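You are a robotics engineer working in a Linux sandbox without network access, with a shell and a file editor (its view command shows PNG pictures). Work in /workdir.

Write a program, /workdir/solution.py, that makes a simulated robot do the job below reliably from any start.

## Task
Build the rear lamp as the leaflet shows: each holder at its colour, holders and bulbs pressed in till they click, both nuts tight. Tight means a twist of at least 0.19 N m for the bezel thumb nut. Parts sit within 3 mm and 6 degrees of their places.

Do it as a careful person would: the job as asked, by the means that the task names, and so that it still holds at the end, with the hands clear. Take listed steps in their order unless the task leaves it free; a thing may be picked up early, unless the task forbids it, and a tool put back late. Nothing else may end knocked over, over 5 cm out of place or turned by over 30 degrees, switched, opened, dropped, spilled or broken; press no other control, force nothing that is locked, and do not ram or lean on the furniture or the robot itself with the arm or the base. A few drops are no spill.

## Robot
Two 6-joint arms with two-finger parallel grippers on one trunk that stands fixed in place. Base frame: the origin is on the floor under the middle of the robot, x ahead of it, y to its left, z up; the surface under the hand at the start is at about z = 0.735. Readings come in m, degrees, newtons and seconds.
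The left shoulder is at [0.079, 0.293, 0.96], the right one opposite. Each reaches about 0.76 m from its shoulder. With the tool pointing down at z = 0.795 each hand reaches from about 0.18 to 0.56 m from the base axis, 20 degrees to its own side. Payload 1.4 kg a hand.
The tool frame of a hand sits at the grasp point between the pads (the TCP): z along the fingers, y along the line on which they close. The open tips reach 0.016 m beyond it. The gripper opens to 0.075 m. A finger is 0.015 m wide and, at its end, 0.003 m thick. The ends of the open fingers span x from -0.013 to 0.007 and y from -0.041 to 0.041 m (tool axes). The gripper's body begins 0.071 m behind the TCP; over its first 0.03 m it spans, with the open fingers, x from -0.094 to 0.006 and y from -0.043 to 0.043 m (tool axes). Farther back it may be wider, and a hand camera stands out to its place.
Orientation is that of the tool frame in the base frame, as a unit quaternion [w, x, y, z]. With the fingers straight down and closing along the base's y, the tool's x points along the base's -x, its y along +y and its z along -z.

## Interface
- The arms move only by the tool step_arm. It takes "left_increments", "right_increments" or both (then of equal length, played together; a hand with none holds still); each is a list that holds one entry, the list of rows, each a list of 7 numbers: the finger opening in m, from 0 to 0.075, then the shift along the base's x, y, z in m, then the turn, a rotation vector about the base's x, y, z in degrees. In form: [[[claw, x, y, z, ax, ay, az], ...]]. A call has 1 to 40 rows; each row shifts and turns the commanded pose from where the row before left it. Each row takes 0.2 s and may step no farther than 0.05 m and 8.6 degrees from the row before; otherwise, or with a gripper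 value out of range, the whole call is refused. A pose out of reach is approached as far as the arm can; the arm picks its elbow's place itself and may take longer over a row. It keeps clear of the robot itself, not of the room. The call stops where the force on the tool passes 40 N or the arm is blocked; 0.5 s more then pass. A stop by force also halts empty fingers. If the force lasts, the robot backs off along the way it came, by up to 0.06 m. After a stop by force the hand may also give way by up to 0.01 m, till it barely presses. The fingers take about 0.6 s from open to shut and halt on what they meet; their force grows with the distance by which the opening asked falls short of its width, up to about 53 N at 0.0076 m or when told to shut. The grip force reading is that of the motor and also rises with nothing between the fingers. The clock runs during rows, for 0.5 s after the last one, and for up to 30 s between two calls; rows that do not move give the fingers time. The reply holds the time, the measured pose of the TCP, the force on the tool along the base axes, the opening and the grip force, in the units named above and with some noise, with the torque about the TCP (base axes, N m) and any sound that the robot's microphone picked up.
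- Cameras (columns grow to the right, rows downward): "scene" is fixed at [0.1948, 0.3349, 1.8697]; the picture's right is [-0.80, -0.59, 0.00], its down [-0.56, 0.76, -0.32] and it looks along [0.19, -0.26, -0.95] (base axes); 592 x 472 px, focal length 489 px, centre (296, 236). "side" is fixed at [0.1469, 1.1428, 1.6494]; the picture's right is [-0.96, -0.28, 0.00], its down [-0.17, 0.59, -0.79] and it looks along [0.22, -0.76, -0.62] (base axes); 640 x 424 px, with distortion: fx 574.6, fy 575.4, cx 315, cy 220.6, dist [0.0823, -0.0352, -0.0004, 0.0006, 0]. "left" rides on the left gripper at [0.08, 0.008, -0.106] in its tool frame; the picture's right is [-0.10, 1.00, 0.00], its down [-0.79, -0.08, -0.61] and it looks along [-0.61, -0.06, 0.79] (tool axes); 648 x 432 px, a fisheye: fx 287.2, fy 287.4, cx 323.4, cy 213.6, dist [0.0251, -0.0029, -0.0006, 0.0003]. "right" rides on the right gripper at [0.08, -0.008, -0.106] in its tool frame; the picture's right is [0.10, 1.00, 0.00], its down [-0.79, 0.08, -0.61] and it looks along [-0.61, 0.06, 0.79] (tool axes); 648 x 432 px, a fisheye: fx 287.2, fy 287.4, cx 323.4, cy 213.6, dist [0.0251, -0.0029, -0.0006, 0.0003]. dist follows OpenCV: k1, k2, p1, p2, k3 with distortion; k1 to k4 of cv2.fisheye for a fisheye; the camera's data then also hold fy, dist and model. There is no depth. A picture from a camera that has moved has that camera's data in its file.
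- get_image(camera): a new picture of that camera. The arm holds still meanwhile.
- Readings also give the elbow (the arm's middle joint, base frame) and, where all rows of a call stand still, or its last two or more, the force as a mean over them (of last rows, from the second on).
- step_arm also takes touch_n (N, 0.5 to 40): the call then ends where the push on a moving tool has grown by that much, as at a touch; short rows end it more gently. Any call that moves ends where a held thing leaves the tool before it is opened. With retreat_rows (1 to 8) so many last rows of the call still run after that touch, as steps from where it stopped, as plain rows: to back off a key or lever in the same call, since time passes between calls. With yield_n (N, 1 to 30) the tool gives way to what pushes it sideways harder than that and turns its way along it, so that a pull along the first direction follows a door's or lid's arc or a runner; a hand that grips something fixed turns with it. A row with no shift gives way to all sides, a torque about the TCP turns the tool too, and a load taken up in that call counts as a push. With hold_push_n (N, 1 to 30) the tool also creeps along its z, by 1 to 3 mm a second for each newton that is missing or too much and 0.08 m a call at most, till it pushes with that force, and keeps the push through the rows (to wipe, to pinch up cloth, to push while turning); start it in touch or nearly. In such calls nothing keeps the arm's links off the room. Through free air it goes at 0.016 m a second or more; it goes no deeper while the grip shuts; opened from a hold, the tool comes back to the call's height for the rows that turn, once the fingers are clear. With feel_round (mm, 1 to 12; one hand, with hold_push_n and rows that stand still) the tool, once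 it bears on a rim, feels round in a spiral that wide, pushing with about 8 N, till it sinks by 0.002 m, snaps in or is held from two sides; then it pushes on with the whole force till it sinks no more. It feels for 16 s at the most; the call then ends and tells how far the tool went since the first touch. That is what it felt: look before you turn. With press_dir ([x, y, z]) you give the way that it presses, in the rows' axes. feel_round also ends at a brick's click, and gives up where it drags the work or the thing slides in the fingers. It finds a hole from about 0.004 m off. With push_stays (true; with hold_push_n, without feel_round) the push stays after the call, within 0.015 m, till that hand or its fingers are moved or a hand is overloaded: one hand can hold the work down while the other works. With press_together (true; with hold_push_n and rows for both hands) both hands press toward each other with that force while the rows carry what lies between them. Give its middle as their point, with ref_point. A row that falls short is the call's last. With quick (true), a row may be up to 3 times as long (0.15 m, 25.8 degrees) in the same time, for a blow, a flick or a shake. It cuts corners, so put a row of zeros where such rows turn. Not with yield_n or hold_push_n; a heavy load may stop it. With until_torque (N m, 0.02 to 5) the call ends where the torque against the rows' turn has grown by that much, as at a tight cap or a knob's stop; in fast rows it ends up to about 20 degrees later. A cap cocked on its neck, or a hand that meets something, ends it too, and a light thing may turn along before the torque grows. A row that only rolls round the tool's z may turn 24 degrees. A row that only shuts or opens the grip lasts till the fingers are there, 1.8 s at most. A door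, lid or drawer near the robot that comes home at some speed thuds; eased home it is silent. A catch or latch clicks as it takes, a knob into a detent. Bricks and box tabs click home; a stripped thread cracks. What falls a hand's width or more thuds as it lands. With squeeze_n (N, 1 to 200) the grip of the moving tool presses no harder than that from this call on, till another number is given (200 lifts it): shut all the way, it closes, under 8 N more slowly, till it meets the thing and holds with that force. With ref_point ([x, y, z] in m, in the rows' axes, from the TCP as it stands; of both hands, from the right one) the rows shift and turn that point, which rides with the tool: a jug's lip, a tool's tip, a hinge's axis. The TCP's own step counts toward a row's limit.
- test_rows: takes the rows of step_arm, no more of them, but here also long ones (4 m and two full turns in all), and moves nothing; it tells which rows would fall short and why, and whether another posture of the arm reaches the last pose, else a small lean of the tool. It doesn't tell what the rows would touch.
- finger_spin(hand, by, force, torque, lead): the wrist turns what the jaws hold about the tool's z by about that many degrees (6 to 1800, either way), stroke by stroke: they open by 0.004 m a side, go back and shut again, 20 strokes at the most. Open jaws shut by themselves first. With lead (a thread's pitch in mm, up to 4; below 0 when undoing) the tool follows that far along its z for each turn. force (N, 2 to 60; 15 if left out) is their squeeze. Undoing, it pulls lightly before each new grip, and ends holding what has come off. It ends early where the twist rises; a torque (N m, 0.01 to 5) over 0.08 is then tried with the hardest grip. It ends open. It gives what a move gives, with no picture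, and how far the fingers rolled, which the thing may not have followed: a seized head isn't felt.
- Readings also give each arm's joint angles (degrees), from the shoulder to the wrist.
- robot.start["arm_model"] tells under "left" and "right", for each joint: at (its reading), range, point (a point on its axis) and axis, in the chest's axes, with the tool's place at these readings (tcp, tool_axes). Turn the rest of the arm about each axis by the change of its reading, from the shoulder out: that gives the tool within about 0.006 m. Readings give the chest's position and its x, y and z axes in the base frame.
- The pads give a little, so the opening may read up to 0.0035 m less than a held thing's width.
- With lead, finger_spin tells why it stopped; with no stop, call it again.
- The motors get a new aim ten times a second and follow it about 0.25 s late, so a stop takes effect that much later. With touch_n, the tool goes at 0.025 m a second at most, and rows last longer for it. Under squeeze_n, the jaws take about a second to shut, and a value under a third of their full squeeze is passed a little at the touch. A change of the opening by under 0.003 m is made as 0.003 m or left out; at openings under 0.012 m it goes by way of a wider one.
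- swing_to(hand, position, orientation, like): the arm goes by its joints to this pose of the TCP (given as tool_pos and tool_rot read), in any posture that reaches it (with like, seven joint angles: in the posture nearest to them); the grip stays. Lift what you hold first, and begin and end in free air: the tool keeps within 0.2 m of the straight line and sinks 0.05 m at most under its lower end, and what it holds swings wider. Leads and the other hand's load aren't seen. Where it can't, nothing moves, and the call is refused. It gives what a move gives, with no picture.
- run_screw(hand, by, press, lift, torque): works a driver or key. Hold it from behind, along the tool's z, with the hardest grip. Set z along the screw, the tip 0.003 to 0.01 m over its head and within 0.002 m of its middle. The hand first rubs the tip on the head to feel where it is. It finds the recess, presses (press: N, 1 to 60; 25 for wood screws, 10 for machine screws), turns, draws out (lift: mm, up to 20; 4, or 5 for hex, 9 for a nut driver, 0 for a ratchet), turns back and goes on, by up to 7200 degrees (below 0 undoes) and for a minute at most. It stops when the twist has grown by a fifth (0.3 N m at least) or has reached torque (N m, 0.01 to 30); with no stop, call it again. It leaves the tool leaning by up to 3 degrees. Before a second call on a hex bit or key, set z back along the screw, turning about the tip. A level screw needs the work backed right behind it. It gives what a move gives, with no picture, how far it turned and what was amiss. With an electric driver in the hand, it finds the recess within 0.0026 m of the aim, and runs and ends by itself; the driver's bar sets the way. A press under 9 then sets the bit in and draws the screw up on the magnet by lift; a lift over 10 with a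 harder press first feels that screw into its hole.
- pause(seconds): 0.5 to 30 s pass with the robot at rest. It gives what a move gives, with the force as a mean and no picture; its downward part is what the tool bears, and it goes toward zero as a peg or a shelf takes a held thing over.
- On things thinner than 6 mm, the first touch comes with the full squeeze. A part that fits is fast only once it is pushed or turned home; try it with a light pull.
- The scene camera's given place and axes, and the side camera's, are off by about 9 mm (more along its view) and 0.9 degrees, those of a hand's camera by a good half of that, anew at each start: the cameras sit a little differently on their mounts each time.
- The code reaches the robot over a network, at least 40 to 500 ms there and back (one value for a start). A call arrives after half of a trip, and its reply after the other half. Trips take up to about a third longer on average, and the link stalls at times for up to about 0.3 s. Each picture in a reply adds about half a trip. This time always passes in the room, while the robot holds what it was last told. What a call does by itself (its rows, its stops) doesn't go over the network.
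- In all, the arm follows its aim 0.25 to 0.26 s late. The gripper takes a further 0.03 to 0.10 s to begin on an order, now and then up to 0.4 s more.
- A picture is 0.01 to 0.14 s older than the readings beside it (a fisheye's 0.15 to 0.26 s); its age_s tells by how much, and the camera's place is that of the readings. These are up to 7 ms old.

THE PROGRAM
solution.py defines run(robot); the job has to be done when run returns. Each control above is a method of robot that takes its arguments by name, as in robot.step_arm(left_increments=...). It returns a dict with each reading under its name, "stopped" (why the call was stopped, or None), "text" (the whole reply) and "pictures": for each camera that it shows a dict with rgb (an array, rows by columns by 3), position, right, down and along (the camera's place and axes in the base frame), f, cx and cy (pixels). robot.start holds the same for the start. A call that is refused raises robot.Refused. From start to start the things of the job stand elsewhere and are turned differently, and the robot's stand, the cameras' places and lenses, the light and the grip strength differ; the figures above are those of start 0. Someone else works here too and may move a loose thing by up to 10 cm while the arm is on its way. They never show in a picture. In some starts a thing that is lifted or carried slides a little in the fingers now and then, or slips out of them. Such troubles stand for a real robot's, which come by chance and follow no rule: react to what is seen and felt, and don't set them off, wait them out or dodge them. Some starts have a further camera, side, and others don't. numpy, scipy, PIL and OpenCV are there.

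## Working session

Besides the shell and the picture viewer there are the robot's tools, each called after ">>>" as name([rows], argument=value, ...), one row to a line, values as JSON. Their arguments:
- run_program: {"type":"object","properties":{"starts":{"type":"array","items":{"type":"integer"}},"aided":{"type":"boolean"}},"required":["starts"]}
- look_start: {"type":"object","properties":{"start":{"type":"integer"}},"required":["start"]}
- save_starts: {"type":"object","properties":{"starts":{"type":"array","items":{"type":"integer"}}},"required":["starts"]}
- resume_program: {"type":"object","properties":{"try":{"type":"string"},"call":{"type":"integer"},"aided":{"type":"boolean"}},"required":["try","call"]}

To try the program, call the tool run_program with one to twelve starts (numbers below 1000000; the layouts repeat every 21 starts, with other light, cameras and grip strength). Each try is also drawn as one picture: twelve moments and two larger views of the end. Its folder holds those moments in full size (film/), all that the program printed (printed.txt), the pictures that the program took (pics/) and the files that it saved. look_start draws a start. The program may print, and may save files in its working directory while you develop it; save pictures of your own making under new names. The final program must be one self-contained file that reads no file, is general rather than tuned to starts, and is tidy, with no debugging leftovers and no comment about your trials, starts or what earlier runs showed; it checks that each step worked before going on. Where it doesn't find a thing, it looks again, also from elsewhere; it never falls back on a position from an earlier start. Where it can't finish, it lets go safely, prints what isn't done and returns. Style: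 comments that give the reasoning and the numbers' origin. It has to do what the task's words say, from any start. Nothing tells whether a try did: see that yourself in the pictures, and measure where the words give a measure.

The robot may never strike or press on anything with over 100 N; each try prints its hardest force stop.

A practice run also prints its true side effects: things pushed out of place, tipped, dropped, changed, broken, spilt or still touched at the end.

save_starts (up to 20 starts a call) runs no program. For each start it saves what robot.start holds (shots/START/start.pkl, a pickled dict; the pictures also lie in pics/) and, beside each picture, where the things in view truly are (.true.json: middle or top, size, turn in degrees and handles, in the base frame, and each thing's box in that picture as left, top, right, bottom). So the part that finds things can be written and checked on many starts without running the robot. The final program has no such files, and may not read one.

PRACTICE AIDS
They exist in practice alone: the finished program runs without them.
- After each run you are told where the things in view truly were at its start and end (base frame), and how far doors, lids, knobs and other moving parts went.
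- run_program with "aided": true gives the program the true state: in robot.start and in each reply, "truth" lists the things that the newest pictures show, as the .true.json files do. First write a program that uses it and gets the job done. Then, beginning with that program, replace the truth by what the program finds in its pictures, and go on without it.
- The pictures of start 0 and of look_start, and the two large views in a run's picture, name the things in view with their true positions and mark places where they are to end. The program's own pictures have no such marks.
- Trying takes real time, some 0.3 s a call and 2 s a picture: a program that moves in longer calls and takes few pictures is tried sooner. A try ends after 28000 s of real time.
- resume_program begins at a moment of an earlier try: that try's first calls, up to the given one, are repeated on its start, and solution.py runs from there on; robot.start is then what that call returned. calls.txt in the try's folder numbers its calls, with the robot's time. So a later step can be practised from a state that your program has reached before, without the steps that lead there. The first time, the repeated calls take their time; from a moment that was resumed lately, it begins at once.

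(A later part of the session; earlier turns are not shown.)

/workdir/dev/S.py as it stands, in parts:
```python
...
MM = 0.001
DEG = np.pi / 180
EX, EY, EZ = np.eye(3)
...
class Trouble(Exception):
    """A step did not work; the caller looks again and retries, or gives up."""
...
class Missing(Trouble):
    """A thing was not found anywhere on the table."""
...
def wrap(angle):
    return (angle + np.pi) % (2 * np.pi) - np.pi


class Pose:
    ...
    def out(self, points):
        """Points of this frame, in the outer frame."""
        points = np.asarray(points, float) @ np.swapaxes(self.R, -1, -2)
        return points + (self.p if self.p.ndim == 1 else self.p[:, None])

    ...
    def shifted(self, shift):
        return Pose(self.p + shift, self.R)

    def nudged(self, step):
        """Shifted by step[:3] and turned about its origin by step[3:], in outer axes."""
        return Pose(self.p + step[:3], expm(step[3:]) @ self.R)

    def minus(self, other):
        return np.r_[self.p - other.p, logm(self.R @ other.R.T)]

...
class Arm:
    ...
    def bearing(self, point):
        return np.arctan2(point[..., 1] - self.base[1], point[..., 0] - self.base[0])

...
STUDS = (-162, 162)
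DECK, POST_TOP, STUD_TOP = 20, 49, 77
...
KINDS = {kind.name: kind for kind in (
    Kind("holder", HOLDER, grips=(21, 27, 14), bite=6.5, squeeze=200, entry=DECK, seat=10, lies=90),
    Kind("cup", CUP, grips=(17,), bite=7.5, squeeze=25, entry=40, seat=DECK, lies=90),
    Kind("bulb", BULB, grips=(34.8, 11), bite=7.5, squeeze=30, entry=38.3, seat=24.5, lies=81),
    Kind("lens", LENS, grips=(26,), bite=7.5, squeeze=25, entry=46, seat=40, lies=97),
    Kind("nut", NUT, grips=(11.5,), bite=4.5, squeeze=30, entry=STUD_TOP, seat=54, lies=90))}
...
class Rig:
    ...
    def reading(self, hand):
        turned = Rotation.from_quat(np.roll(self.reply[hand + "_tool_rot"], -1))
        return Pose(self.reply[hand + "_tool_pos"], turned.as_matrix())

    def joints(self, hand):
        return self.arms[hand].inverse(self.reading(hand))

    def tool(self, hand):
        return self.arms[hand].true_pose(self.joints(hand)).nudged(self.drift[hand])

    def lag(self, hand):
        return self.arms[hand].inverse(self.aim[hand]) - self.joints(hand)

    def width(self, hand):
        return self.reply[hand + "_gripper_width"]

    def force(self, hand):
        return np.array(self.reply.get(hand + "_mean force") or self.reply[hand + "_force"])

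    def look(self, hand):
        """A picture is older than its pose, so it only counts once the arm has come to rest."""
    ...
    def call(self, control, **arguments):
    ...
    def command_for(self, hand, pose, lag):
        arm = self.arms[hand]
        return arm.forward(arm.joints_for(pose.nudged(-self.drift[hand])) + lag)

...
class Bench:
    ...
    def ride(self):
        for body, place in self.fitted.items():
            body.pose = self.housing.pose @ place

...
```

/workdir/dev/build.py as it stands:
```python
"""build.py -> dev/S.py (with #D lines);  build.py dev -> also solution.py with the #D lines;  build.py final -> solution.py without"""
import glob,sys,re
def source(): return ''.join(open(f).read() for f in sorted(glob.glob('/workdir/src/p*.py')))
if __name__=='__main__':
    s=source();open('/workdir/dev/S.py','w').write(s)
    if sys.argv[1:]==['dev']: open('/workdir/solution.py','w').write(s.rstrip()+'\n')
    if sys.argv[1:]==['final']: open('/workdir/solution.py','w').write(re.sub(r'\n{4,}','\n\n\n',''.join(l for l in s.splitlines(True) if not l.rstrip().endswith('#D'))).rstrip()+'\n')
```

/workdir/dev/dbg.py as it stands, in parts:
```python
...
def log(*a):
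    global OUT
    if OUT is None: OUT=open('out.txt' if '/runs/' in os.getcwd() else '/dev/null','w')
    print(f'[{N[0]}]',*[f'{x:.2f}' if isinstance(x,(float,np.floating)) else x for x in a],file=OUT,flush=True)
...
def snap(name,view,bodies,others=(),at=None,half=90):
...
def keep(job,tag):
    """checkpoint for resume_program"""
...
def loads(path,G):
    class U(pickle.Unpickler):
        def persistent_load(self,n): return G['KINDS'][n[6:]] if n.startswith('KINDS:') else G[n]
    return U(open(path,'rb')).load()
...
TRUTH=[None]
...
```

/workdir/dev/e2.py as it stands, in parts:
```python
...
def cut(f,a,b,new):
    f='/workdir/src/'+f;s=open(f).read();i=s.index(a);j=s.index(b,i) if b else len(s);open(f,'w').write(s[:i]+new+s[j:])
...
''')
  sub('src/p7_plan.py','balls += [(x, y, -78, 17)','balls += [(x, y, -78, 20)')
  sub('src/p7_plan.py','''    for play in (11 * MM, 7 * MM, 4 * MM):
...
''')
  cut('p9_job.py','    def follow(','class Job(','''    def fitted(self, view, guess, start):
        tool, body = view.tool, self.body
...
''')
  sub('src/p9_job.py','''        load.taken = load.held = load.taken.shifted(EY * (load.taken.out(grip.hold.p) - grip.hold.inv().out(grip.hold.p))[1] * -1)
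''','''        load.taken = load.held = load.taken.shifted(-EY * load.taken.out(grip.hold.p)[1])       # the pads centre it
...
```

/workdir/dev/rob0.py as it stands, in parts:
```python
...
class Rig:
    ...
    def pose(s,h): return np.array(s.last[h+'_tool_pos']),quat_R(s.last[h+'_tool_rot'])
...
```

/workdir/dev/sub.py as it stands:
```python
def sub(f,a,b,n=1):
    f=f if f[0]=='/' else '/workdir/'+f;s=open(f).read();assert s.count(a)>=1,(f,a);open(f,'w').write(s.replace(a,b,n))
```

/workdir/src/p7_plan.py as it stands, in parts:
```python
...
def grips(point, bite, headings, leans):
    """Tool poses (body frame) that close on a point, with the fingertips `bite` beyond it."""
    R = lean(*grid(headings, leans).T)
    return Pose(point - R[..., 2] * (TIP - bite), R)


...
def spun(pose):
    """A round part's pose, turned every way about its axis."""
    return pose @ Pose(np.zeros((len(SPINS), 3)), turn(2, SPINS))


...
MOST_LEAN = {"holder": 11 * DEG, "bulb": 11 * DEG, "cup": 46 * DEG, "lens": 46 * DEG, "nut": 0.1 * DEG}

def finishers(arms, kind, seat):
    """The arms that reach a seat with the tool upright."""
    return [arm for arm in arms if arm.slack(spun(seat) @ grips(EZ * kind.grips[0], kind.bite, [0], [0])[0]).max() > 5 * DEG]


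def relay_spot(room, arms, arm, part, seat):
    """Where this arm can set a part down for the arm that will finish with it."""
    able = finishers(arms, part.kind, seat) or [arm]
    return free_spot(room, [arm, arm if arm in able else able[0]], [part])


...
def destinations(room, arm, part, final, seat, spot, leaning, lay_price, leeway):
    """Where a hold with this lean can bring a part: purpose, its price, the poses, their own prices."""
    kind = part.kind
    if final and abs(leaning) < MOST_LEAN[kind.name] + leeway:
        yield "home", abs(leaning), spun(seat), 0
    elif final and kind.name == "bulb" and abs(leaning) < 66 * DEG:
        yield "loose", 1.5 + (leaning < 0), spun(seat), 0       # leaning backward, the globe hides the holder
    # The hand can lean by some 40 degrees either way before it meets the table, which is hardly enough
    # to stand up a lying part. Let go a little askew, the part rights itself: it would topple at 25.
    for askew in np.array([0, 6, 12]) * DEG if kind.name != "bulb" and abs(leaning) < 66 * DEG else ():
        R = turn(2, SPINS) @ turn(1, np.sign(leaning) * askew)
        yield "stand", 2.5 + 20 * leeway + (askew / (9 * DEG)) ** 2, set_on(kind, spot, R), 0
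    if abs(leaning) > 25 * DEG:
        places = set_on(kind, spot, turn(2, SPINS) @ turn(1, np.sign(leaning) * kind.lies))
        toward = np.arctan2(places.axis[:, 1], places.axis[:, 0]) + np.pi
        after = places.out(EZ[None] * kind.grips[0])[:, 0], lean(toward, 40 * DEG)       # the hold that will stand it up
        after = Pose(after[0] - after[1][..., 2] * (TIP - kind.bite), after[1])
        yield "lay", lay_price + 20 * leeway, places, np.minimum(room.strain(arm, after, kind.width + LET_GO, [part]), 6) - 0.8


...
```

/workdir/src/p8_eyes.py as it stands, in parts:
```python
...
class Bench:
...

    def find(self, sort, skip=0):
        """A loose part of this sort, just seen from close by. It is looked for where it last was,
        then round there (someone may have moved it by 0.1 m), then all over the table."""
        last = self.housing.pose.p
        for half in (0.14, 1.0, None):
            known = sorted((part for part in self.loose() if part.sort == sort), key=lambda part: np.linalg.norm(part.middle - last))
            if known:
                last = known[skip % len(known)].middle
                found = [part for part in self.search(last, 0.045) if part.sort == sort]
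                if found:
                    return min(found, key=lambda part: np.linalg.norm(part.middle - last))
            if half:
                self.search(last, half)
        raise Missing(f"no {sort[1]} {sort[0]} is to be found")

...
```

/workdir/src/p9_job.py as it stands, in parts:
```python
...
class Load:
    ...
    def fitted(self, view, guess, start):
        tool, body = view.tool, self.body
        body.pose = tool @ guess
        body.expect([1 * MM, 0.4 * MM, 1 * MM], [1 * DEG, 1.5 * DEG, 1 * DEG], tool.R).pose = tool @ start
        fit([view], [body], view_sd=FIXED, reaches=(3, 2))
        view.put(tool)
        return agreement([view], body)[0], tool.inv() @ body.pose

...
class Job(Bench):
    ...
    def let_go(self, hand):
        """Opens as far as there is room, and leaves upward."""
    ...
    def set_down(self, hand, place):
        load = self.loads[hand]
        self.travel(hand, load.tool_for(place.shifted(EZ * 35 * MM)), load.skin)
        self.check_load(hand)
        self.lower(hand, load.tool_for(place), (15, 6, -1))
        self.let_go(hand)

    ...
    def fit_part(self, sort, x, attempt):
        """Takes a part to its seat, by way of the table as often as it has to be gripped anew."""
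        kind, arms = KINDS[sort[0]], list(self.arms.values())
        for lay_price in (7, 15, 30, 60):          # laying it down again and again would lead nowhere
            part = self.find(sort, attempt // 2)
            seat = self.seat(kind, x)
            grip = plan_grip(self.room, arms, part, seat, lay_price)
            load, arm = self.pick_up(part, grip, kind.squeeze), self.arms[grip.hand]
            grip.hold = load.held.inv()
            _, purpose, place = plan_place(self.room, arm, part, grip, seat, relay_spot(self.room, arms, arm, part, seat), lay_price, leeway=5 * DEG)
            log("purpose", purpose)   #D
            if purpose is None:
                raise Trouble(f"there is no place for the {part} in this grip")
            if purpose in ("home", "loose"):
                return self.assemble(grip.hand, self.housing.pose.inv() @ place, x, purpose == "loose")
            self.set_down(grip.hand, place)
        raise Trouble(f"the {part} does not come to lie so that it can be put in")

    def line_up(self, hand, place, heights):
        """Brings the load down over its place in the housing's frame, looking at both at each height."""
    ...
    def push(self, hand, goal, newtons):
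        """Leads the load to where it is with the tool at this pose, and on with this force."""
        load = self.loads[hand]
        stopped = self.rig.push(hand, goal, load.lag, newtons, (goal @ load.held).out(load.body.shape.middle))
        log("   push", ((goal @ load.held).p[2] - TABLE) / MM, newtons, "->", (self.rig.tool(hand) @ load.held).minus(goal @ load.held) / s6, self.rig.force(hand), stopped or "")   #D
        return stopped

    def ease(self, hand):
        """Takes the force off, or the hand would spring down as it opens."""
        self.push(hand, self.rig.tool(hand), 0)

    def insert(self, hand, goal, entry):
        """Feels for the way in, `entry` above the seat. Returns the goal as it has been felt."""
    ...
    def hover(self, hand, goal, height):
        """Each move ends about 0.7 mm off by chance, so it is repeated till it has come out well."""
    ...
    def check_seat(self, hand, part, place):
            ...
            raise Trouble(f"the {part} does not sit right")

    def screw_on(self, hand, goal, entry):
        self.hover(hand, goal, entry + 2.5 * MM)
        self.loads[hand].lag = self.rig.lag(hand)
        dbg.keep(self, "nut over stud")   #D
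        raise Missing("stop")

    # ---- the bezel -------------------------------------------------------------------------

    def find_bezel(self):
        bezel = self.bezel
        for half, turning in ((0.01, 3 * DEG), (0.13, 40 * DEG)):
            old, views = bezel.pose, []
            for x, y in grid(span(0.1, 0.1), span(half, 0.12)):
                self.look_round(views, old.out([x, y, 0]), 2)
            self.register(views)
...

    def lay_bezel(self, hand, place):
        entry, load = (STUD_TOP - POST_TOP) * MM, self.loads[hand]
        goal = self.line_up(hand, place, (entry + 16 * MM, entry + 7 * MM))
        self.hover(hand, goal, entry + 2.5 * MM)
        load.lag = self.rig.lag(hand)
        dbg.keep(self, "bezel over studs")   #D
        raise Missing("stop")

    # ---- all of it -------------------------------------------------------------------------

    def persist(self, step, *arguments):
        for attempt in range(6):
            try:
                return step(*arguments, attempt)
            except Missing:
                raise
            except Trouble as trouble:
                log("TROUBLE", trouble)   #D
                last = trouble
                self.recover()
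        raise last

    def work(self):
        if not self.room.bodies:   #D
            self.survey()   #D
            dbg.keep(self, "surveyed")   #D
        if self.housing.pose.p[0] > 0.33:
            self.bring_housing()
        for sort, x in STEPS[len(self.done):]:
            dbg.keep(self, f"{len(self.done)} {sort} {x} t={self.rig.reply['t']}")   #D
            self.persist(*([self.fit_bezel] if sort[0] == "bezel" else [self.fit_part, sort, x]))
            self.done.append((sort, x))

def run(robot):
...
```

```bash
cd /workdir; grep -v "lowered\|hover" runs/021_start0/out.txt | cut -c1-170
```

```text
[1207] aim lost right [ 0.02 -1.7   4.61 -2.13  0.22 -0.27]
[1208] bezel 0.43 [565.7   -1.07 758.99] -82.57
[1208] across inf
[1208] web 1.30 [ 0.32 -0.44  0.74] -72.57
[1211] sight q [ 32.72  73.5   27.63  51.16 -12.87 -22.82] 0.84 364 drift [-1.01 -0.4  -2.96 -0.06  0.31 -0.  ] moved in tool [-4.27  0.19  0.26 -0.01 -0.15 -0.1 ]
[1213] sight q [ 32.9   75.13  27.27  49.75 -12.78 -22.68] 0.82 356 drift [-0.21  0.02 -2.1   0.07  0.31 -0.  ] moved in tool [ 0.35 -0.42  0.57  0.08 -0.01 -0.16]
[1223] shut 17.10 of 18.00 53.40 [ 0.36  0.02 -1.38  0.18 -0.11 -0.04]
[1225] SLID? 0.26 0.73 [0.31 0.04 2.55 0.01 0.37 0.25]
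[1225] SLID
[1225] in hand 0.73 [-0.69  0.04  0.54  0.01  0.37  0.25] TRUE d [ 8.  -0.5 -5.2] tilt 2 mine 1.3
[1227] in hand 0.51 [-0.42  0.06  0.82  0.25 -0.71  0.42] TRUE d [12.  -0.2 -2.4] tilt 2 mine 0.4
[1232] checkpoint bezel staged
[1242] bezel 0.90 [ 320.13 -439.21  735.  ] -72.30
[1242] across 0.16
[1245] sight q [-33.89  27.67 115.42  37.01  -0.6  -37.87] 0.86 209 drift [-0.26 -0.12  0.43  0.15  0.07 -0.01] moved in tool [ 0.07  1.42  0.29  0.09 -0.18 -0.3 ]
[1247] sight q [-32.96  30.84 116.16  32.63  -0.84 -38.41] 0.81 186 drift [-0.04 -0.1   0.08  0.12  0.06  0.  ] moved in tool [ 0.11 -0.24 -0.36  0.11  0.03 -0.07]
[1254] shut 65.70 of 66.00 52.80 [ 1.45 -2.22  0.57 -0.4  -0.32 -0.19]
[1256] in hand 0.57 [-0.46  0.18 -0.46  0.59 -0.88  0.11] TRUE d [12.4 -2.  -3.7] tilt 1 mine 1.2
[1259] in hand 0.76 [-1.3   0.03  0.27  0.21 -0.84  0.58] TRUE d [13.1 -0.2 -3.4] tilt 2 mine 1.2
[1259] sight q [56.5  43.03 76.89 61.51 -2.51 33.04] 0.58 163 drift [ 0.3  -0.27 -0.44  0.22 -0.03 -0.04] moved in tool [-0.02  1.29 -0.1  -0.02  0.25 -0.41]
[1262] in hand 0.86 [-1.78 -0.    0.51 -0.58 -0.61  0.6 ] TRUE d [12.2 -0.9 -2.8] tilt 0 mine 0.3
[1262] sight q [56.92 42.04 77.68 60.01 -3.06 33.48] 0.62 149 drift [-0.18  0.05 -0.29  0.11 -0.13 -0.  ] moved in tool [ 0.88 -1.22  0.26 -0.22 -0.11  0.15]
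[1264] in hand 0.80 [-1.84  0.04  0.64 -0.72 -0.69  0.62] TRUE d [12.6 -1.3 -2.5] tilt 1 mine 0.1
[1264] sight q [57.03 42.03 78.69 58.88 -3.3  33.49] 0.57 151 drift [ 0.27 -0.27  0.06  0.17  0.15  0.  ] moved in tool [-0.78  0.72  0.12  0.22  0.04  0.06]
[1267] TRIAL (0, 0, 0) [32.42 31.98] [-0.28  0.4  32.19 -0.08 -0.39  0.13]
[1268]    push 75.00 0 -> [ 0.72  0.34  0.76 -0.23 -0.07 -0.14] [-0.96 -1.39 -0.98] 
[1268] [27.4  26.13]
[1269]    push 70.00 0 -> [ 0.88  0.4   1.95 -0.23 -0.07 -0.14] [ 0.38 -0.56 -0.06] 
[1269] [23.59 22.32]
[1271]    push 61.00 0 -> [ 0.62 -0.34  0.88 -0.46  0.   -0.15] [ 0.23 -0.45 -0.89] 
[1271] deep [14.18 11.58] TRUE d [ 11.6  -1.3 -26.5] tilt 1 mine 0.1
[1272]    push 85.00 0 -> [-0.27 -2.11 -7.39 -0.85  0.24 -0.17] [-0.33 -0.02 -2.08] 
[1272] up [31.02 26.2 ]
[1275] in hand 0.80 [-1.88 -0.03  0.36 -0.7  -1.35  0.58] TRUE d [12.9 -1.5 -3.4] tilt 1 mine 0.9
[1275] sight q [57.3  41.46 78.31 59.45 -3.71 33.12] 0.47 159 drift [ 0.16 -0.16  0.45 -0.   -0.07  0.04] moved in tool [-0.96  0.99  0.01 -0.29 -0.31  0.27]
[1277] in hand 0.85 [-1.78 -0.02  0.32 -0.33 -1.41  0.6 ] TRUE d [12.3 -0.  -2.2] tilt 1 mine 1.3
[1277] sight q [57.16 41.57 79.08 58.38 -3.61 33.12] 0.51 141 drift [-0.14  0.07  0.14  0.16  0.09  0.01] moved in tool [ 0.44 -0.46 -0.52  0.09  0.06 -0.03]
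[1281] TRIAL (2, 0, 0) [31.9  31.18] [-0.07  0.47 31.53 -0.13  0.1   0.11]
[1282]    push 75.00 0 -> [-0.18 -0.57  0.68  0.11 -0.14  0.13] [-0.01  0.36 -1.5 ] 
[1282] [26.36 27.01]
[1283]    push 70.00 0 -> [ 0.82  0.07  5.34  0.35 -0.22  0.14] [-0.45 -0.72 -0.65] 
[1283] [25.33 27.35]
[1284] dither 2 [21.89 24.79] [ 0.68 -0.36 23.35  0.51 -0.23 -0.19] [-0.6 -1.5 -1.2]
[1285] dither 3 [22.32 25.24] [ 0.38  0.17 23.79  0.52  0.1  -0.13] [-1.3 -0.5 -2. ]
[1286] dither 4 [22.81 24.41] [ 1.17 -0.9  23.61  0.28  0.01 -0.21] [-0.2  0.3 -0.4]
[1287] dither 5 [24.4  25.08] [ 0.69 -0.38 24.74  0.13  0.18 -0.14] [0.1 0.6 0. ]
[1289]    push 85.00 0 -> [ 0.47 -0.84 -2.22  0.05  0.26 -0.14] [ 0.16 -0.25 -2.25] 
[1289] up [33.66 33.91]
[1292] in hand 0.81 [-1.94 -0.02  0.51 -0.65 -1.45  0.58] TRUE d [12.2 -1.2 -3.3] tilt 0 mine 0.2
[1292] sight q [57.07 42.15 77.78 60.16 -3.84 32.94] 0.54 157 drift [-0.22  0.11 -0.53  0.04 -0.11 -0.03] moved in tool [-0.03  0.13 -0.44 -0.28 -0.18 -0.29]
[1294] in hand 0.80 [-1.95 -0.04  0.55 -1.05 -1.57  0.61] TRUE d [13.  -1.8 -2.9] tilt 0 mine 0.4
[1294] sight q [57.17 42.36 77.73 60.12 -3.73 32.86] 0.68 155 drift [-0.15  0.09  0.25 -0.14 -0.28 -0.04] moved in tool [-0.29  0.16  0.66 -0.18 -0.19 -0.3 ]
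[1299] TRIAL (0, 2, 0) [31.55 28.66] [ 0.12 -2.1  30.08 -0.51  0.03 -0.54]
[1300]    push 75.00 0 -> [ 0.67 -0.1   2.47  0.04 -0.2  -0.35] [ 0.54  1.1  -1.72] 
[1300] [28.36 28.59]
[1301]    push 70.00 0 -> [ 0.49 -0.91  5.18  0.04 -0.21 -0.51] [ 0.27  0.45 -1.31] 
[1301] [26.07 26.31]
[1302] dither 2 [22.62 23.34] [ 0.29 -1.25 22.98  0.13 -0.11 -0.27] [ 0.2 -0.1 -0.6]
[1304]    push 61.00 0 -> [ 0.26 -1.67  6.    0.05 -0.04 -0.36] [-0.1   0.11 -0.96] 
[1304] deep [17.86 18.14] TRUE d [ 13.   -0.8 -24.9] tilt 0 mine 0.4
[1305]    push 85.00 0 -> [-0.52 -2.6  -2.02 -0.1   0.12 -0.38] [-0.25 -0.31 -2.13] 
[1305] up [34.28 33.69]
[1308] in hand 0.85 [-1.98 -0.05  0.65 -1.02 -1.76  0.58] TRUE d [11.   0.  -2.1] tilt 1 mine 0.6
[1308] sight q [56.94 41.96 77.6  60.41 -3.79 33.51] 0.49 161 drift [-0.14  0.36  0.52 -0.01  0.01  0.  ] moved in tool [ 0.87 -0.7   0.13  0.35  0.02  0.12]
[1310] in hand 0.83 [-1.93 -0.04  0.59 -0.73 -1.76  0.58] TRUE d [12.9 -0.6 -2.3] tilt 1 mine 0.4
[1310] sight q [57.26 42.63 77.86 59.56 -3.97 33.37] 0.62 142 drift [ 0.18 -0.33  0.46  0.09  0.04 -0.02] moved in tool [-1.57  1.07 -0.44 -0.1   0.08 -0.22]
[1311] TRIAL (0, 0, 0.6) [32.51 31.95] [-0.02 -0.54 32.22 -0.1   0.08 -0.2 ]
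[1312]    push 75.00 0 -> [ 0.74  0.55  0.5  -0.1   0.08 -0.2 ] [ 0.05  0.04 -0.93] 
[1312] [26.79 26.21]
[1313]    push 70.00 0 -> [ 0.54 -0.02  0.8  -0.18 -0.01 -0.35] [ 0.14 -0.22 -1.14] 
[1313] [22.33 21.28]
[1315]    push 61.00 0 -> [ 0.01 -0.76  2.51 -0.1   0.07 -0.52] [-0.12  1.4   0.11] 
[1315] deep [14.81 14.22] TRUE d [ 11.9  -2.6 -25.3] tilt 3 mine 0.4
[1316]    push 85.00 0 -> [ 0.14 -1.36 -7.85 -0.34 -0.01 -0.36] [-0.28 -0.27 -2.14] 
[1316] up [29.11 27.19]
[1319] in hand 0.78 [-1.99 -0.1   0.86  0.16 -0.3   0.64] TRUE d [12.4 -1.5 -2.5] tilt 2 mine 1.9
[1319] sight q [57.31 42.37 76.41 61.55 -4.3  33.39] 0.53 162 drift [-0.08 -0.02 -0.09 -0.07 -0.23  0.02] moved in tool [-0.02  0.44 -0.45 -0.31 -0.19  0.12]
[1321] in hand 0.83 [-1.75 -0.12  0.66  0.05  0.03  0.58] TRUE d [11.4  0.3 -2.2] tilt 1 mine 0.3
[1321] sight q [56.81 42.64 78.78 58.16 -2.53 33.64] 0.63 117 drift [-0.13  0.18  0.68  0.22 -0.02  0.03] moved in tool [ 0.74 -0.28 -0.08  0.12  0.22  0.14]
[1326] TRIAL (-1.5, -1.5, -0.4) [31.85 31.47] [-0.46  0.12 31.65 -0.06  0.1  -0.4 ]
[1327]    push 75.00 0 -> [ 0.4   1.04  1.18  0.09 -0.04 -0.07] [ 0.5   0.42 -1.13] 
[1327] [26.92 27.45]
[1328]    push 70.00 0 -> [ 0.44  0.76  1.23  0.16 -0.28  0.11] [-0.18  0.32 -0.68] 
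[1328] [21.75 22.71]
[1330]    push 61.00 0 -> [ 0.19  1.05  1.    0.16 -0.28  0.11] [ 0.24 -0.22 -1.19] 
[1330] deep [12.54 13.47] TRUE d [ 11.4  -3.7 -22.2] tilt 1 mine 0.3
[1331]    push 85.00 0 -> [-0.76 -1.8  -7.98 -0.52  0.28  0.15] [-0.15  0.86 -2.1 ] 
[1331] up [29.51 26.54]
[1334] in hand 0.86 [-1.81  0.01  0.48 -0.62  0.41  0.58] TRUE d [11.3 -0.7 -2.5] tilt 1 mine 0.6
[1334] sight q [56.45 41.26 78.26 59.73 -2.53 33.53] 0.67 172 drift [ 0.06  0.3  -0.39  0.05 -0.06 -0.  ] moved in tool [ 0.5   0.77 -1.14 -0.12 -0.14 -0.08]
[1336] in hand 0.83 [-2.02  0.04  0.82 -0.65  0.16  0.64] TRUE d [12.1 -0.5 -2.3] tilt 0 mine 0.4
[1336] sight q [56.45 41.2  80.57 56.79 -2.56 33.82] 0.65 131 drift [-0.05  0.16 -0.51  0.04 -0.03 -0.  ] moved in tool [-0.01 -0.05 -0.26  0.02 -0.06 -0.08]
[1341] TRIAL (1, -1, 0.8) [31.64 32.32] [ 1.14  0.06 31.98  0.12 -0.09 -0.13]
[1342]    push 75.00 0 -> [ 1.75  1.93  4.56  0.49 -0.47 -0.03] [-0.02 -0.55 -1.25] 
[1342] [29.18 31.95]
[1343]    push 70.00 0 -> [ 2.58  2.3   6.95  0.49 -0.48 -0.11] [ 0.06  0.28 -0.38] 
[1343] [26.56 29.34]
[1344] dither 2 [21.58 23.49] [ 0.29  1.99 22.54  0.34 -0.02 -0.38] [-1.1 -0.9 -1.5]
[1346]    push 61.00 0 -> [ 0.36  2.35  6.61  0.41 -0.1  -0.54] [-0.48 -0.07 -0.24] 
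[1346] deep [17.45 19.77] TRUE d [ 12.1  -1.5 -17.3] tilt 1 mine 0.4
[1347]    push 49.00 2 -> [ 0.2   2.05  9.69  0.41 -0.1  -0.37] [-1.14 -1.44  3.72] 
[1347] seat [ 8.53 10.86]
[1348]    push 58.69 0 -> [-0.22  0.7   1.42 -0.08  0.07 -0.17] [-0.82 -1.21 -1.66] 
[1350] checkpoint bezel on
```

```bash
cd /workdir/dev; cat > e3.py <<'E'
from e2 import *
cut('p9_job.py','    def lay_bezel(','    # ---- all of it','''    def lay_bezel(self, hand, place):
        """The studs have 0.75 mm of play in their holes, too little to hit every time. So the bezel
        rests lightly on them and is stirred in widening circles till both its ends have sunk."""
        rig, load, entry = self.rig, self.loads[hand], (STUD_TOP - POST_TOP) * MM
        goal = self.line_up(hand, place, (entry + 16 * MM, entry + 7 * MM))
        self.hover(hand, goal, entry + 3 * MM)
        load.lag = rig.lag(hand)
        self.push(hand, goal.shifted(EZ * (entry - 2 * MM)), 0)
        if not any(self.stir(hand, goal, entry - 9 * MM, radius * MM) < entry - 4.5 * MM for radius in (0, 2, 3, 4, 5)):
            self.push(hand, goal.shifted(EZ * (entry + 10 * MM)), 0)
            raise Trouble("the bezel does not go over the studs")
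        felt = goal.nudged(rig.tool(hand).minus(goal) * [1, 1, 0, 0, 0, 1])
        for height in (10, 2, -3):
            self.stir(hand, felt, height * MM, 1.5 * MM)
        self.ease(hand)
        self.let_go(hand)
        self.check_seat(hand, self.bezel, place)
        self.fitted[self.bezel] = place
        self.ride()

    def stir(self, hand, goal, height, radius):
        """Two circles at this height over the goal, in which the bezel also swings its ends by about
        as much. Returns how high its higher end is then."""
        rig, load = self.rig, self.loads[hand]
        steps = [np.r_[radius * np.cos(a), radius * np.sin(a), height, 0, 0, 5 * radius * np.sin(2.5 * a)]
                 for a in np.arange(24 if radius else 1) * np.pi / 6] + [np.r_[0, 0, height, 0, 0, 0]] * 2
        rig.run({hand: [rig.command_for(hand, goal.nudged(step), load.lag) for step in steps]})
        holes = np.outer(STUDS, EX) * MM
        log("   stir", height / MM, radius / MM, ((rig.tool(hand) @ load.held).out(holes) - (goal @ load.held).out(holes)) / MM @ EZ)   #D
        return ((rig.tool(hand) @ load.held).out(holes) - (goal @ load.held).out(holes))[:, 2].max()

''')
E
python3 e3.py; python3 build.py dev; cat > ../tmp/exp.py <<'E'
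def nut(job,hand,goal,entry):
    rig=job.rig;load=job.loads[hand];body=load.body
    job.hover(hand,goal,entry+2.5*MM);load.lag=rig.lag(hand)
    dbg.keep(job,'nut over stud')
    def T():
        v=rig.look(hand);snap('nut',v,[],(),v.tool.out([0,0,0.01]),100)
        t=[t for t in (dbg.TRUTH[0]['things'] if isinstance(dbg.TRUTH[0],dict) else dbg.TRUTH[0]) if 'nut' in t['name'] or 'housing' in t['name']]
        log('   T',[(x['centre'],x['yaw'],x['tilt']) for x in t],'tool',rig.tool(hand).minus(goal)/s6,'q',rig.joints(hand)/DEG,'t',rig.reply['t'],rig.width(hand),rig.force(hand))
    T()
    job.push(hand,goal.shifted(EZ*(entry-2*MM)),0);job.push(hand,goal.shifted(EZ*(entry-7*MM)),2);T()
    for i in range(8):
        r=rig.call('finger_spin',hand=hand,by=360 if i==0 else 1800,force=15,torque=0.26,lead=1.0)
        log({k:v for k,v in r.items() if not k.startswith(('left','right','chest','pictures','truth','text'))})
        rig.aim[hand]=rig.reading(hand);rig.opening[hand]=rig.width(hand);T()
        if r['stopped']: break
    raise Missing('stop')
Job.screw_on=nut
try: job.work()
except Trouble as t: print(t)
E
echo /workdir/runs/021_start0/ck/1350.pkl > ../tmp/resume
```

```text
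(no output)
```

>>> resume_program(try="021_start0", call=1350, aided=true)

```text
start 0: the program ran to its end; ended at 2499 s after 96 calls; force stops 0; side effects: rl nut is still touched; picture: runs/022_start0/film.png
truly, at the start (base frame, m): rear lamp housing middle [0.45, 0.015, 0.771], turned -90.0 degrees; reflector cup middle [0.471, 0.544, 0.754], turned 21.0 degrees; amber lens middle [0.534, 0.418, 0.763], turned -180.0 degrees; reflector cup middle [0.446, 0.418, 0.757], turned -180.0 degrees; red lens middle [0.691, 0.311, 0.754], turned -146.0 degrees; reflector cup middle [0.446, 0.342, 0.757], turned -180.0 degrees; red lens middle [0.557, 0.512, 0.763], turned 13.0 degrees; reflector cup middle [0.461, 0.243, 0.757], turned 167.0 degrees; clear lens middle [0.566, 0.234, 0.76], turned -2.0 degrees; lamp bezel middle [0.578, -0.002, 0.761], turned -83.0 degrees; orange bulb holder middle [0.418, -0.185, 0.746], turned 106.0 degrees; amber flasher bulb middle [0.485, -0.312, 0.768], turned 0.0 degrees; red bulb holder middle [0.369, -0.411, 0.747], turned 31.0 degrees; clear signal bulb middle [0.522, -0.447, 0.754], turned -36.0 degrees; blue bulb holder middle [0.423, -0.556, 0.747], turned 107.0 degrees; clear signal bulb middle [0.459, -0.383, 0.768], turned 142.0 degrees
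truly, at the end (base frame, m): rear lamp housing middle [0.311, 0.005, 0.771], turned -91.0 degrees; reflector cup middle [0.31, -0.096, 0.768], turned 176.0 degrees; amber lens middle [0.313, 0.106, 0.794], turned 133.0 degrees; reflector cup middle [0.311, -0.029, 0.768], turned -123.0 degrees; red lens middle [0.313, 0.039, 0.794], turned 71.0 degrees; reflector cup middle [0.312, 0.038, 0.768], turned 16.0 degrees; red lens middle [0.311, -0.029, 0.794], turned 130.0 degrees; reflector cup middle [0.313, 0.106, 0.768], turned -61.0 degrees; clear lens middle [0.31, -0.096, 0.794], turned -98.0 degrees; lamp bezel middle [0.374, -0.369, 0.753], turned -42.0 degrees; clear signal bulb middle [0.309, -0.097, 0.784], turned 83.0 degrees; white bulb holder middle [0.309, -0.097, 0.76], turned 175.0 degrees; bezel thumb nut middle [0.321, -0.479, 0.743], turned -31.0 degrees; bezel thumb nut middle [0.319, 0.168, 0.815], turned -1.0 degrees; lens board middle [0.49, 0.38, 0.739], turned -180.0 degrees; bezel rest middle [0.582, 0.0, 0.747], turned -83.0 degrees
stop
```

```bash
cd /workdir; grep -v "lowered\|hover" runs/022_start0/out.txt | cut -c1-420
```

```text
[1350] checkpoint 17 ('nut', 'brass') -162 t=2344.2
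[1351]    >> step_arm right hand out of reach, approached as far as the arm can: row 16 (row 16: joint 6 at its end (1 is at the shoulder); short by 0.017 m and 8.0 degrees)
[1351] aim lost right [ 21.94   3.7  -14.65  27.29 -17.49  14.31]
[1358]   found brass nut [ 525.5  -359.56  752.22] tilt 0.08 merit 0.84 [ 0.08  0.85 -0.09]
[1358] grip right cost 1.36 tilt 0.08 opening 35.00
[1361] sight q [-10.82  59.56  53.86  64.14  -2.57 -55.88] 0.69 68 drift [ 0.27  0.21 -0.34  0.02  0.   -0.  ] moved in tool [-0.28 -0.74 -0.05 -0.27 -0.33 -0.1 ]
[1363] sight q [-10.9   59.47  59.57  58.29  -2.59 -55.96] 0.64 67 drift [-0.15  0.37 -0.15  0.04 -0.03  0.  ] moved in tool [-1.49  0.22  0.14  1.2  -0.38 -0.01]
[1370] shut 23.20 of 24.00 31.20 [ 0.34 -0.09 -0.94 -0.01  0.04  0.06]
[1372] SLID? 0.33 0.67 [ 1.18  0.17  2.4   0.07  4.33 -0.  ]
[1372] SLID
[1372] in hand 0.67 [ 0.13  0.17 -0.56  0.07  0.33 -0.01] TRUE d [10.8 -1.5  1.5] tilt 2 mine 4.2
[1372] purpose stand
[1374] in hand 0.64 [-0.    0.14 -0.74  0.36  0.11 -0.03] TRUE d [12.7  2.1  2.9] tilt 4 mine 0.7
[1380] aim lost right [-0.02  1.84 -3.64  2.43  0.18  0.81]
[1387]   found brass nut [ 654.28 -279.66  743.18] tilt 0.16 merit 0.94 [-0.08  0.06  0.09]
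[1387] grip right cost 3.40 tilt 30.16 opening 35.00
[1388] aim lost right [-0.01 -1.88  3.46 -1.91  0.29 -0.79]
[1390] sight q [  5.37  70.12  37.41  43.32 -17.67 -28.11] 0.80 74 drift [-1.22 -0.49 -1.07 -0.02  0.06 -0.  ] moved in tool [-2.18  3.22  0.85 -0.01  0.14 -0.04]
[1392] sight q [  5.27  72.42  37.2   41.   -17.58 -28.15] 0.71 76 drift [-0.55  0.2  -0.76  0.01  0.04 -0.  ] moved in tool [-0.75 -0.71  0.69 -0.01 -0.54 -0.07]
[1400] shut 23.90 of 24.00 30.60 [ 1.64  0.48 -0.96 -0.06 -0.05  0.16]
[1402] in hand 0.82 [ 0.74  0.35 -0.15 -0.41  0.21  0.24] TRUE d [ 5.1 -0.6 -2.8] tilt 1 mine 0.6
[1402] purpose stand
[1404] in hand 0.70 [ 0.59 -0.02  0.01  0.59  0.11 -0.34] TRUE d [11.8  2.2  1.9] tilt 1 mine 0.8
[1417]   found brass nut [ 321.03 -403.21  743.08] tilt 0.08 merit 0.87 [-0.72  1.58  1.58]
[1417] grip right cost 1.35 tilt 0.08 opening 35.00
[1420] sight q [-11.42  14.97 132.47  30.05  -2.7   98.45] 0.70 68 drift [-0.35 -0.04  0.17 -0.01 -0.   -0.  ] moved in tool [ 0.82 -0.47 -0.17 -0.45 -0.29  0.13]
[1422] sight q [-11.45  19.19 133.02  26.08  -2.82  98.43] 0.63 68 drift [-0.09 -0.12 -0.1   0.   -0.01 -0.  ] moved in tool [-0.36  0.44 -0.28 -0.29  0.13  0.02]
[1430] shut 23.90 of 24.00 31.30 [ 0.85 -1.79  0.43 -0.24  0.04  0.1 ]
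[1432] SLID? 0.52 0.60 [-0.05  0.14  2.07 -0.07 -0.07 -0.  ]
[1432] in hand 0.52 [ 0.47  0.07  0.3  -0.05  0.18 -0.  ] TRUE d [10.3 -0.5 -0.9] tilt 2 mine 1.6
[1432] purpose home
[1435] in hand 0.62 [ 0.67  0.17  0.54  0.6   0.43 -0.  ] TRUE d [10.8 -0.3 -0.2] tilt 2 mine 0.3
[1435] sight q [ 67.24  66.55  30.59  80.35  -1.07 112.42] 0.58 130 drift [-1.02 -0.36  0.1   0.02  0.09 -0.09] moved in tool [ 3.9  -0.91  0.    0.03  0.08 -0.07]
[1437] in hand 0.66 [ 0.66  0.11  0.52  0.17 -0.28  0.  ] TRUE d [10.6  0.4 -0.3] tilt 2 mine 0.6
[1437] sight q [ 67.1   67.38  28.13  80.65  -1.25 112.58] 0.71 132 drift [-0.63 -0.01 -0.14  0.11  0.06 -0.09] moved in tool [ 1.13  0.26 -0.66 -0.06 -0.03 -0.13]
[1440] checkpoint nut over stud
[1441]    T [([0.311, 0.005, 0.771], -91.0, 0), ([0.321, -0.479, 0.743], -31.0, 0), ([0.319, 0.168, 0.824], -1.0, 1)] tool [-0.42 -0.32 27.06  0.11 -0.16 -0.03] q [ 67.14  65.49  33.9   77.08  -1.89 112.46] t 2492.70 0.02 [ 0.2 -1.4 -0.8]
[1442]    push 75.00 0 -> [ 0.6   1.53  4.13  0.44 -0.39 -0.01] [-1.11 -2.14 -0.27] 
[1443]    push 70.00 2 -> [ 0.39 -0.28  1.84  0.34 -0.16 -0.02] [-0.09 -0.89  2.29] 
[1444]    T [([0.311, 0.005, 0.771], -91.0, 0), ([0.321, -0.479, 0.743], -31.0, 0), ([0.319, 0.168, 0.815], -1.0, 2)] tool [ 0.32 -0.42 17.84  0.34 -0.16 -0.02] q [ 67.05  64.83  37.3   74.13  -1.79 112.55] t 2496.40 0.02 [0.  0.4 2.5]
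[1445]    >> finger_spin fingers rolled: 0.0 / strokes: 0 / stopped: the wrist has no room to roll
[1445] {'stopped': 'the wrist has no room to roll', 't': 2499.0, 'fingers rolled': 0.0, 'strokes': 0}
[1446]    T [([0.311, 0.005, 0.771], -91.0, 0), ([0.321, -0.479, 0.743], -31.0, 0), ([0.319, 0.168, 0.815], -1.0, 2)] tool [ 0.42 -0.41 17.94  0.34 -0.16 -0.02] q [ 67.04  64.86  37.23  74.18  -1.79 112.56] t 2499.00 0.02 [1.5 2.  2.7]
```

```bash
cd /workdir/dev; cat > e3.py <<'E'
from e2 import *
cut('p7_plan.py','def finishers(','def relay_spot(','''def can_finish(arm, kind, seat):
    """Whether the arm reaches a seat with the tool upright; for a nut, all through the wrist's strokes."""
    slack = arm.slack(spun(seat) @ grips(EZ * kind.grips[0], kind.bite, [0], [0])[0])
    return np.mean(slack > 5 * DEG) > (0.55 if kind.name == "nut" else 0)


''')
sub('src/p7_plan.py','able = finishers(arms, part.kind, seat) or [arm]','able = [other for other in arms if can_finish(other, part.kind, seat)] or [arm]')
sub('src/p7_plan.py','''    if final and abs(leaning) < MOST_LEAN[kind.name] + leeway:
        yield "home", abs(leaning), spun(seat), 0
''','''    if final and abs(leaning) < MOST_LEAN[kind.name] + leeway and (kind.name != "nut" or can_finish(arm, kind, seat)):
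        roll = wrap(spun(seat).yaw - arm.bearing(seat.p))
        yield "home", abs(leaning), spun(seat), roll ** 2 * (kind.name == "nut")
''')
sub('src/p8_eyes.py','''    def find(self, sort, skip=0):
        """A loose part of this sort, just seen from close by. It is looked for where it last was,
        then round there (someone may have moved it by 0.1 m), then all over the table."""
        last = self.housing.pose.p
''','''    def find(self, sort, last, skip=0):
        """A loose part of this sort near the place `last`, just seen from close by. It is looked for where
        it is known to be, then round there (someone may have moved it by 0.1 m), then all over the table."""
''')
sub('src/p9_job.py','''        for lay_price in (7, 15, 30, 60):          # laying it down again and again would lead nowhere
            part = self.find(sort, attempt // 2)
''','''        last, skip = self.seat(kind, x).p, attempt // 2
        for lay_price in (7, 15, 30, 60):          # laying it down again and again would lead nowhere
            part = self.find(sort, last, skip)
''')
sub('src/p9_job.py','''            self.set_down(grip.hand, place)
        raise Trouble(f"the {part} does not come''','''            self.set_down(grip.hand, place)
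            last, skip = place.p, 0
        raise Trouble(f"the {part} does not come''')
cut('p9_job.py','    def screw_on(','    # ---- the bezel','''    def screw_on(self, hand, goal, entry):
        rig, load = self.rig, self.loads[hand]
        goal = self.insert(hand, goal, entry)
        dbg.keep(self, "nut on stud")   #D
        for i in range(10):
            reply = rig.call("finger_spin", hand=hand, by=1800, force=15, torque=0.26, lead=1.0)
            rig.aim[hand], rig.opening[hand] = rig.reading(hand), rig.width(hand)
            v = rig.look(hand); snap('nut', v, [], (), v.tool.out([0, 0, 0.01]), 100)   #D
            log("   spun", dbg.nuts(), rig.tool(hand).minus(goal) / s6, rig.joints(hand) / DEG, rig.reply['t'], rig.width(hand), rig.force(hand))   #D
            if reply["stopped"]:
                break
        self.let_go(hand)

''')
E
python3 e3.py; cat >> dbg.py <<'E'
def nuts():
    T=TRUTH[0]
    if not T: return ''
    T=T['things'] if isinstance(T,dict) else T
    return [(x['centre'],x['yaw'],x['tilt']) for x in T if 'nut' in x['name'] or 'housing' in x['name']]
E
python3 build.py dev; rm -f ../tmp/exp.py; cat > x8.py <<'E'
from x1 import *
job=dbg.loads('/workdir/runs/018_start0/ck/1199.pkl',vars(S));k=KINDS['nut']
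for x in STUDS:
  seat=job.seat(k,x)
  for a in job.arms.values(): print(x,a.hand,np.mean(a.slack(spun(seat) @ grips(EZ * k.grips[0], k.bite, [0], [0])[0])>5*DEG))
E
python3 x8.py
```

```text
-162 left 0.6666666666666666
-162 right 0.125
162 left 0.16666666666666666
162 right 0.6666666666666666
```

>>> run_program(starts=[1], aided=true)

```text
start 1: the program ran to its end; ended at 1038 s after 601 calls; force stops 0; side effects: none; picture: runs/023_start1/film.png
truly, at the start (base frame, m): rear lamp housing middle [0.481, 0.084, 0.771], turned -90.0 degrees; reflector cup middle [0.496, 0.544, 0.757], turned -180.0 degrees; amber lens middle [0.584, 0.468, 0.763], turned -180.0 degrees; reflector cup middle [0.479, 0.443, 0.757], turned 172.0 degrees; red lens middle [0.584, 0.316, 0.763], turned -180.0 degrees; reflector cup middle [0.732, 0.328, 0.748], turned 159.0 degrees; red lens middle [0.584, 0.544, 0.763], turned -180.0 degrees; reflector cup middle [0.461, 0.342, 0.757], turned 176.0 degrees; clear lens middle [0.584, 0.392, 0.763], turned -180.0 degrees; lamp bezel middle [0.637, 0.052, 0.761], turned -88.0 degrees; orange bulb holder middle [0.514, -0.109, 0.746], turned 93.0 degrees; amber flasher bulb middle [0.535, -0.262, 0.768], turned 0.0 degrees; red bulb holder middle [0.403, -0.297, 0.747], turned -23.0 degrees; clear signal bulb middle [0.535, -0.414, 0.768], turned 0.0 degrees; blue bulb holder middle [0.431, -0.547, 0.747], turned 49.0 degrees; clear signal bulb middle [0.535, -0.338, 0.768], turned 0.0 degrees
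truly, at the end (base frame, m): rear lamp housing middle [0.304, 0.0, 0.771], turned -91.0 degrees; reflector cup middle [0.496, 0.544, 0.757], turned -180.0 degrees; amber lens middle [0.584, 0.468, 0.763], turned -180.0 degrees; reflector cup middle [0.479, 0.443, 0.757], turned 172.0 degrees; red lens middle [0.584, 0.316, 0.763], turned -180.0 degrees; reflector cup middle [0.732, 0.328, 0.748], turned 159.0 degrees; red lens middle [0.584, 0.544, 0.763], turned -180.0 degrees; reflector cup middle [0.461, 0.342, 0.757], turned 176.0 degrees; clear lens middle [0.533, 0.386, 0.763], turned 177.0 degrees; lamp bezel middle [0.637, 0.052, 0.761], turned -88.0 degrees; orange bulb holder middle [0.305, 0.102, 0.76], turned -58.0 degrees; amber flasher bulb middle [0.535, -0.262, 0.768], turned 0.0 degrees; red bulb holder middle [0.305, 0.034, 0.76], turned -1.0 degrees; clear signal bulb middle [0.535, -0.414, 0.768], turned 0.0 degrees; blue bulb holder middle [0.373, -0.299, 0.747], turned 0.0 degrees; clear signal bulb middle [0.535, -0.338, 0.768], turned 0.0 degrees
Not done: the hand has met something on its way down
```

```bash
cd /workdir; grep -E "checkpoint|TROUBLE|SEAT|purpose|bezel|across|web|SLID$|>>|spun|stir" runs/023_start1/out.txt | cut -c1-330
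```

```text
[161] checkpoint surveyed
[209] checkpoint 0 ('holder', 'orange') -102 t=372.2
[232] purpose lay
[261] purpose stand
[290] purpose home
[304]    >> step_arm heard: snap
[307] checkpoint 1 ('holder', 'red') -34 t=533.5
[328] TROUBLE the hand has met something on its way down
[347] TROUBLE the hand has met something on its way down
[367] TROUBLE the hand has met something on its way down
[386] TROUBLE the hand has met something on its way down
[412] purpose stand
[440] purpose home
[443] SLID
[451]    >> step_arm heard: snap
[454] checkpoint 2 ('holder', 'blue') 34 t=781.9
[478] purpose lay
[502] TROUBLE the hand has met something on its way down
[520] TROUBLE the hand has met something on its way down
[540] TROUBLE the hand has met something on its way down
[560] TROUBLE the hand has met something on its way down
[581] TROUBLE the hand has met something on its way down
[600] TROUBLE the hand has met something on its way down
```

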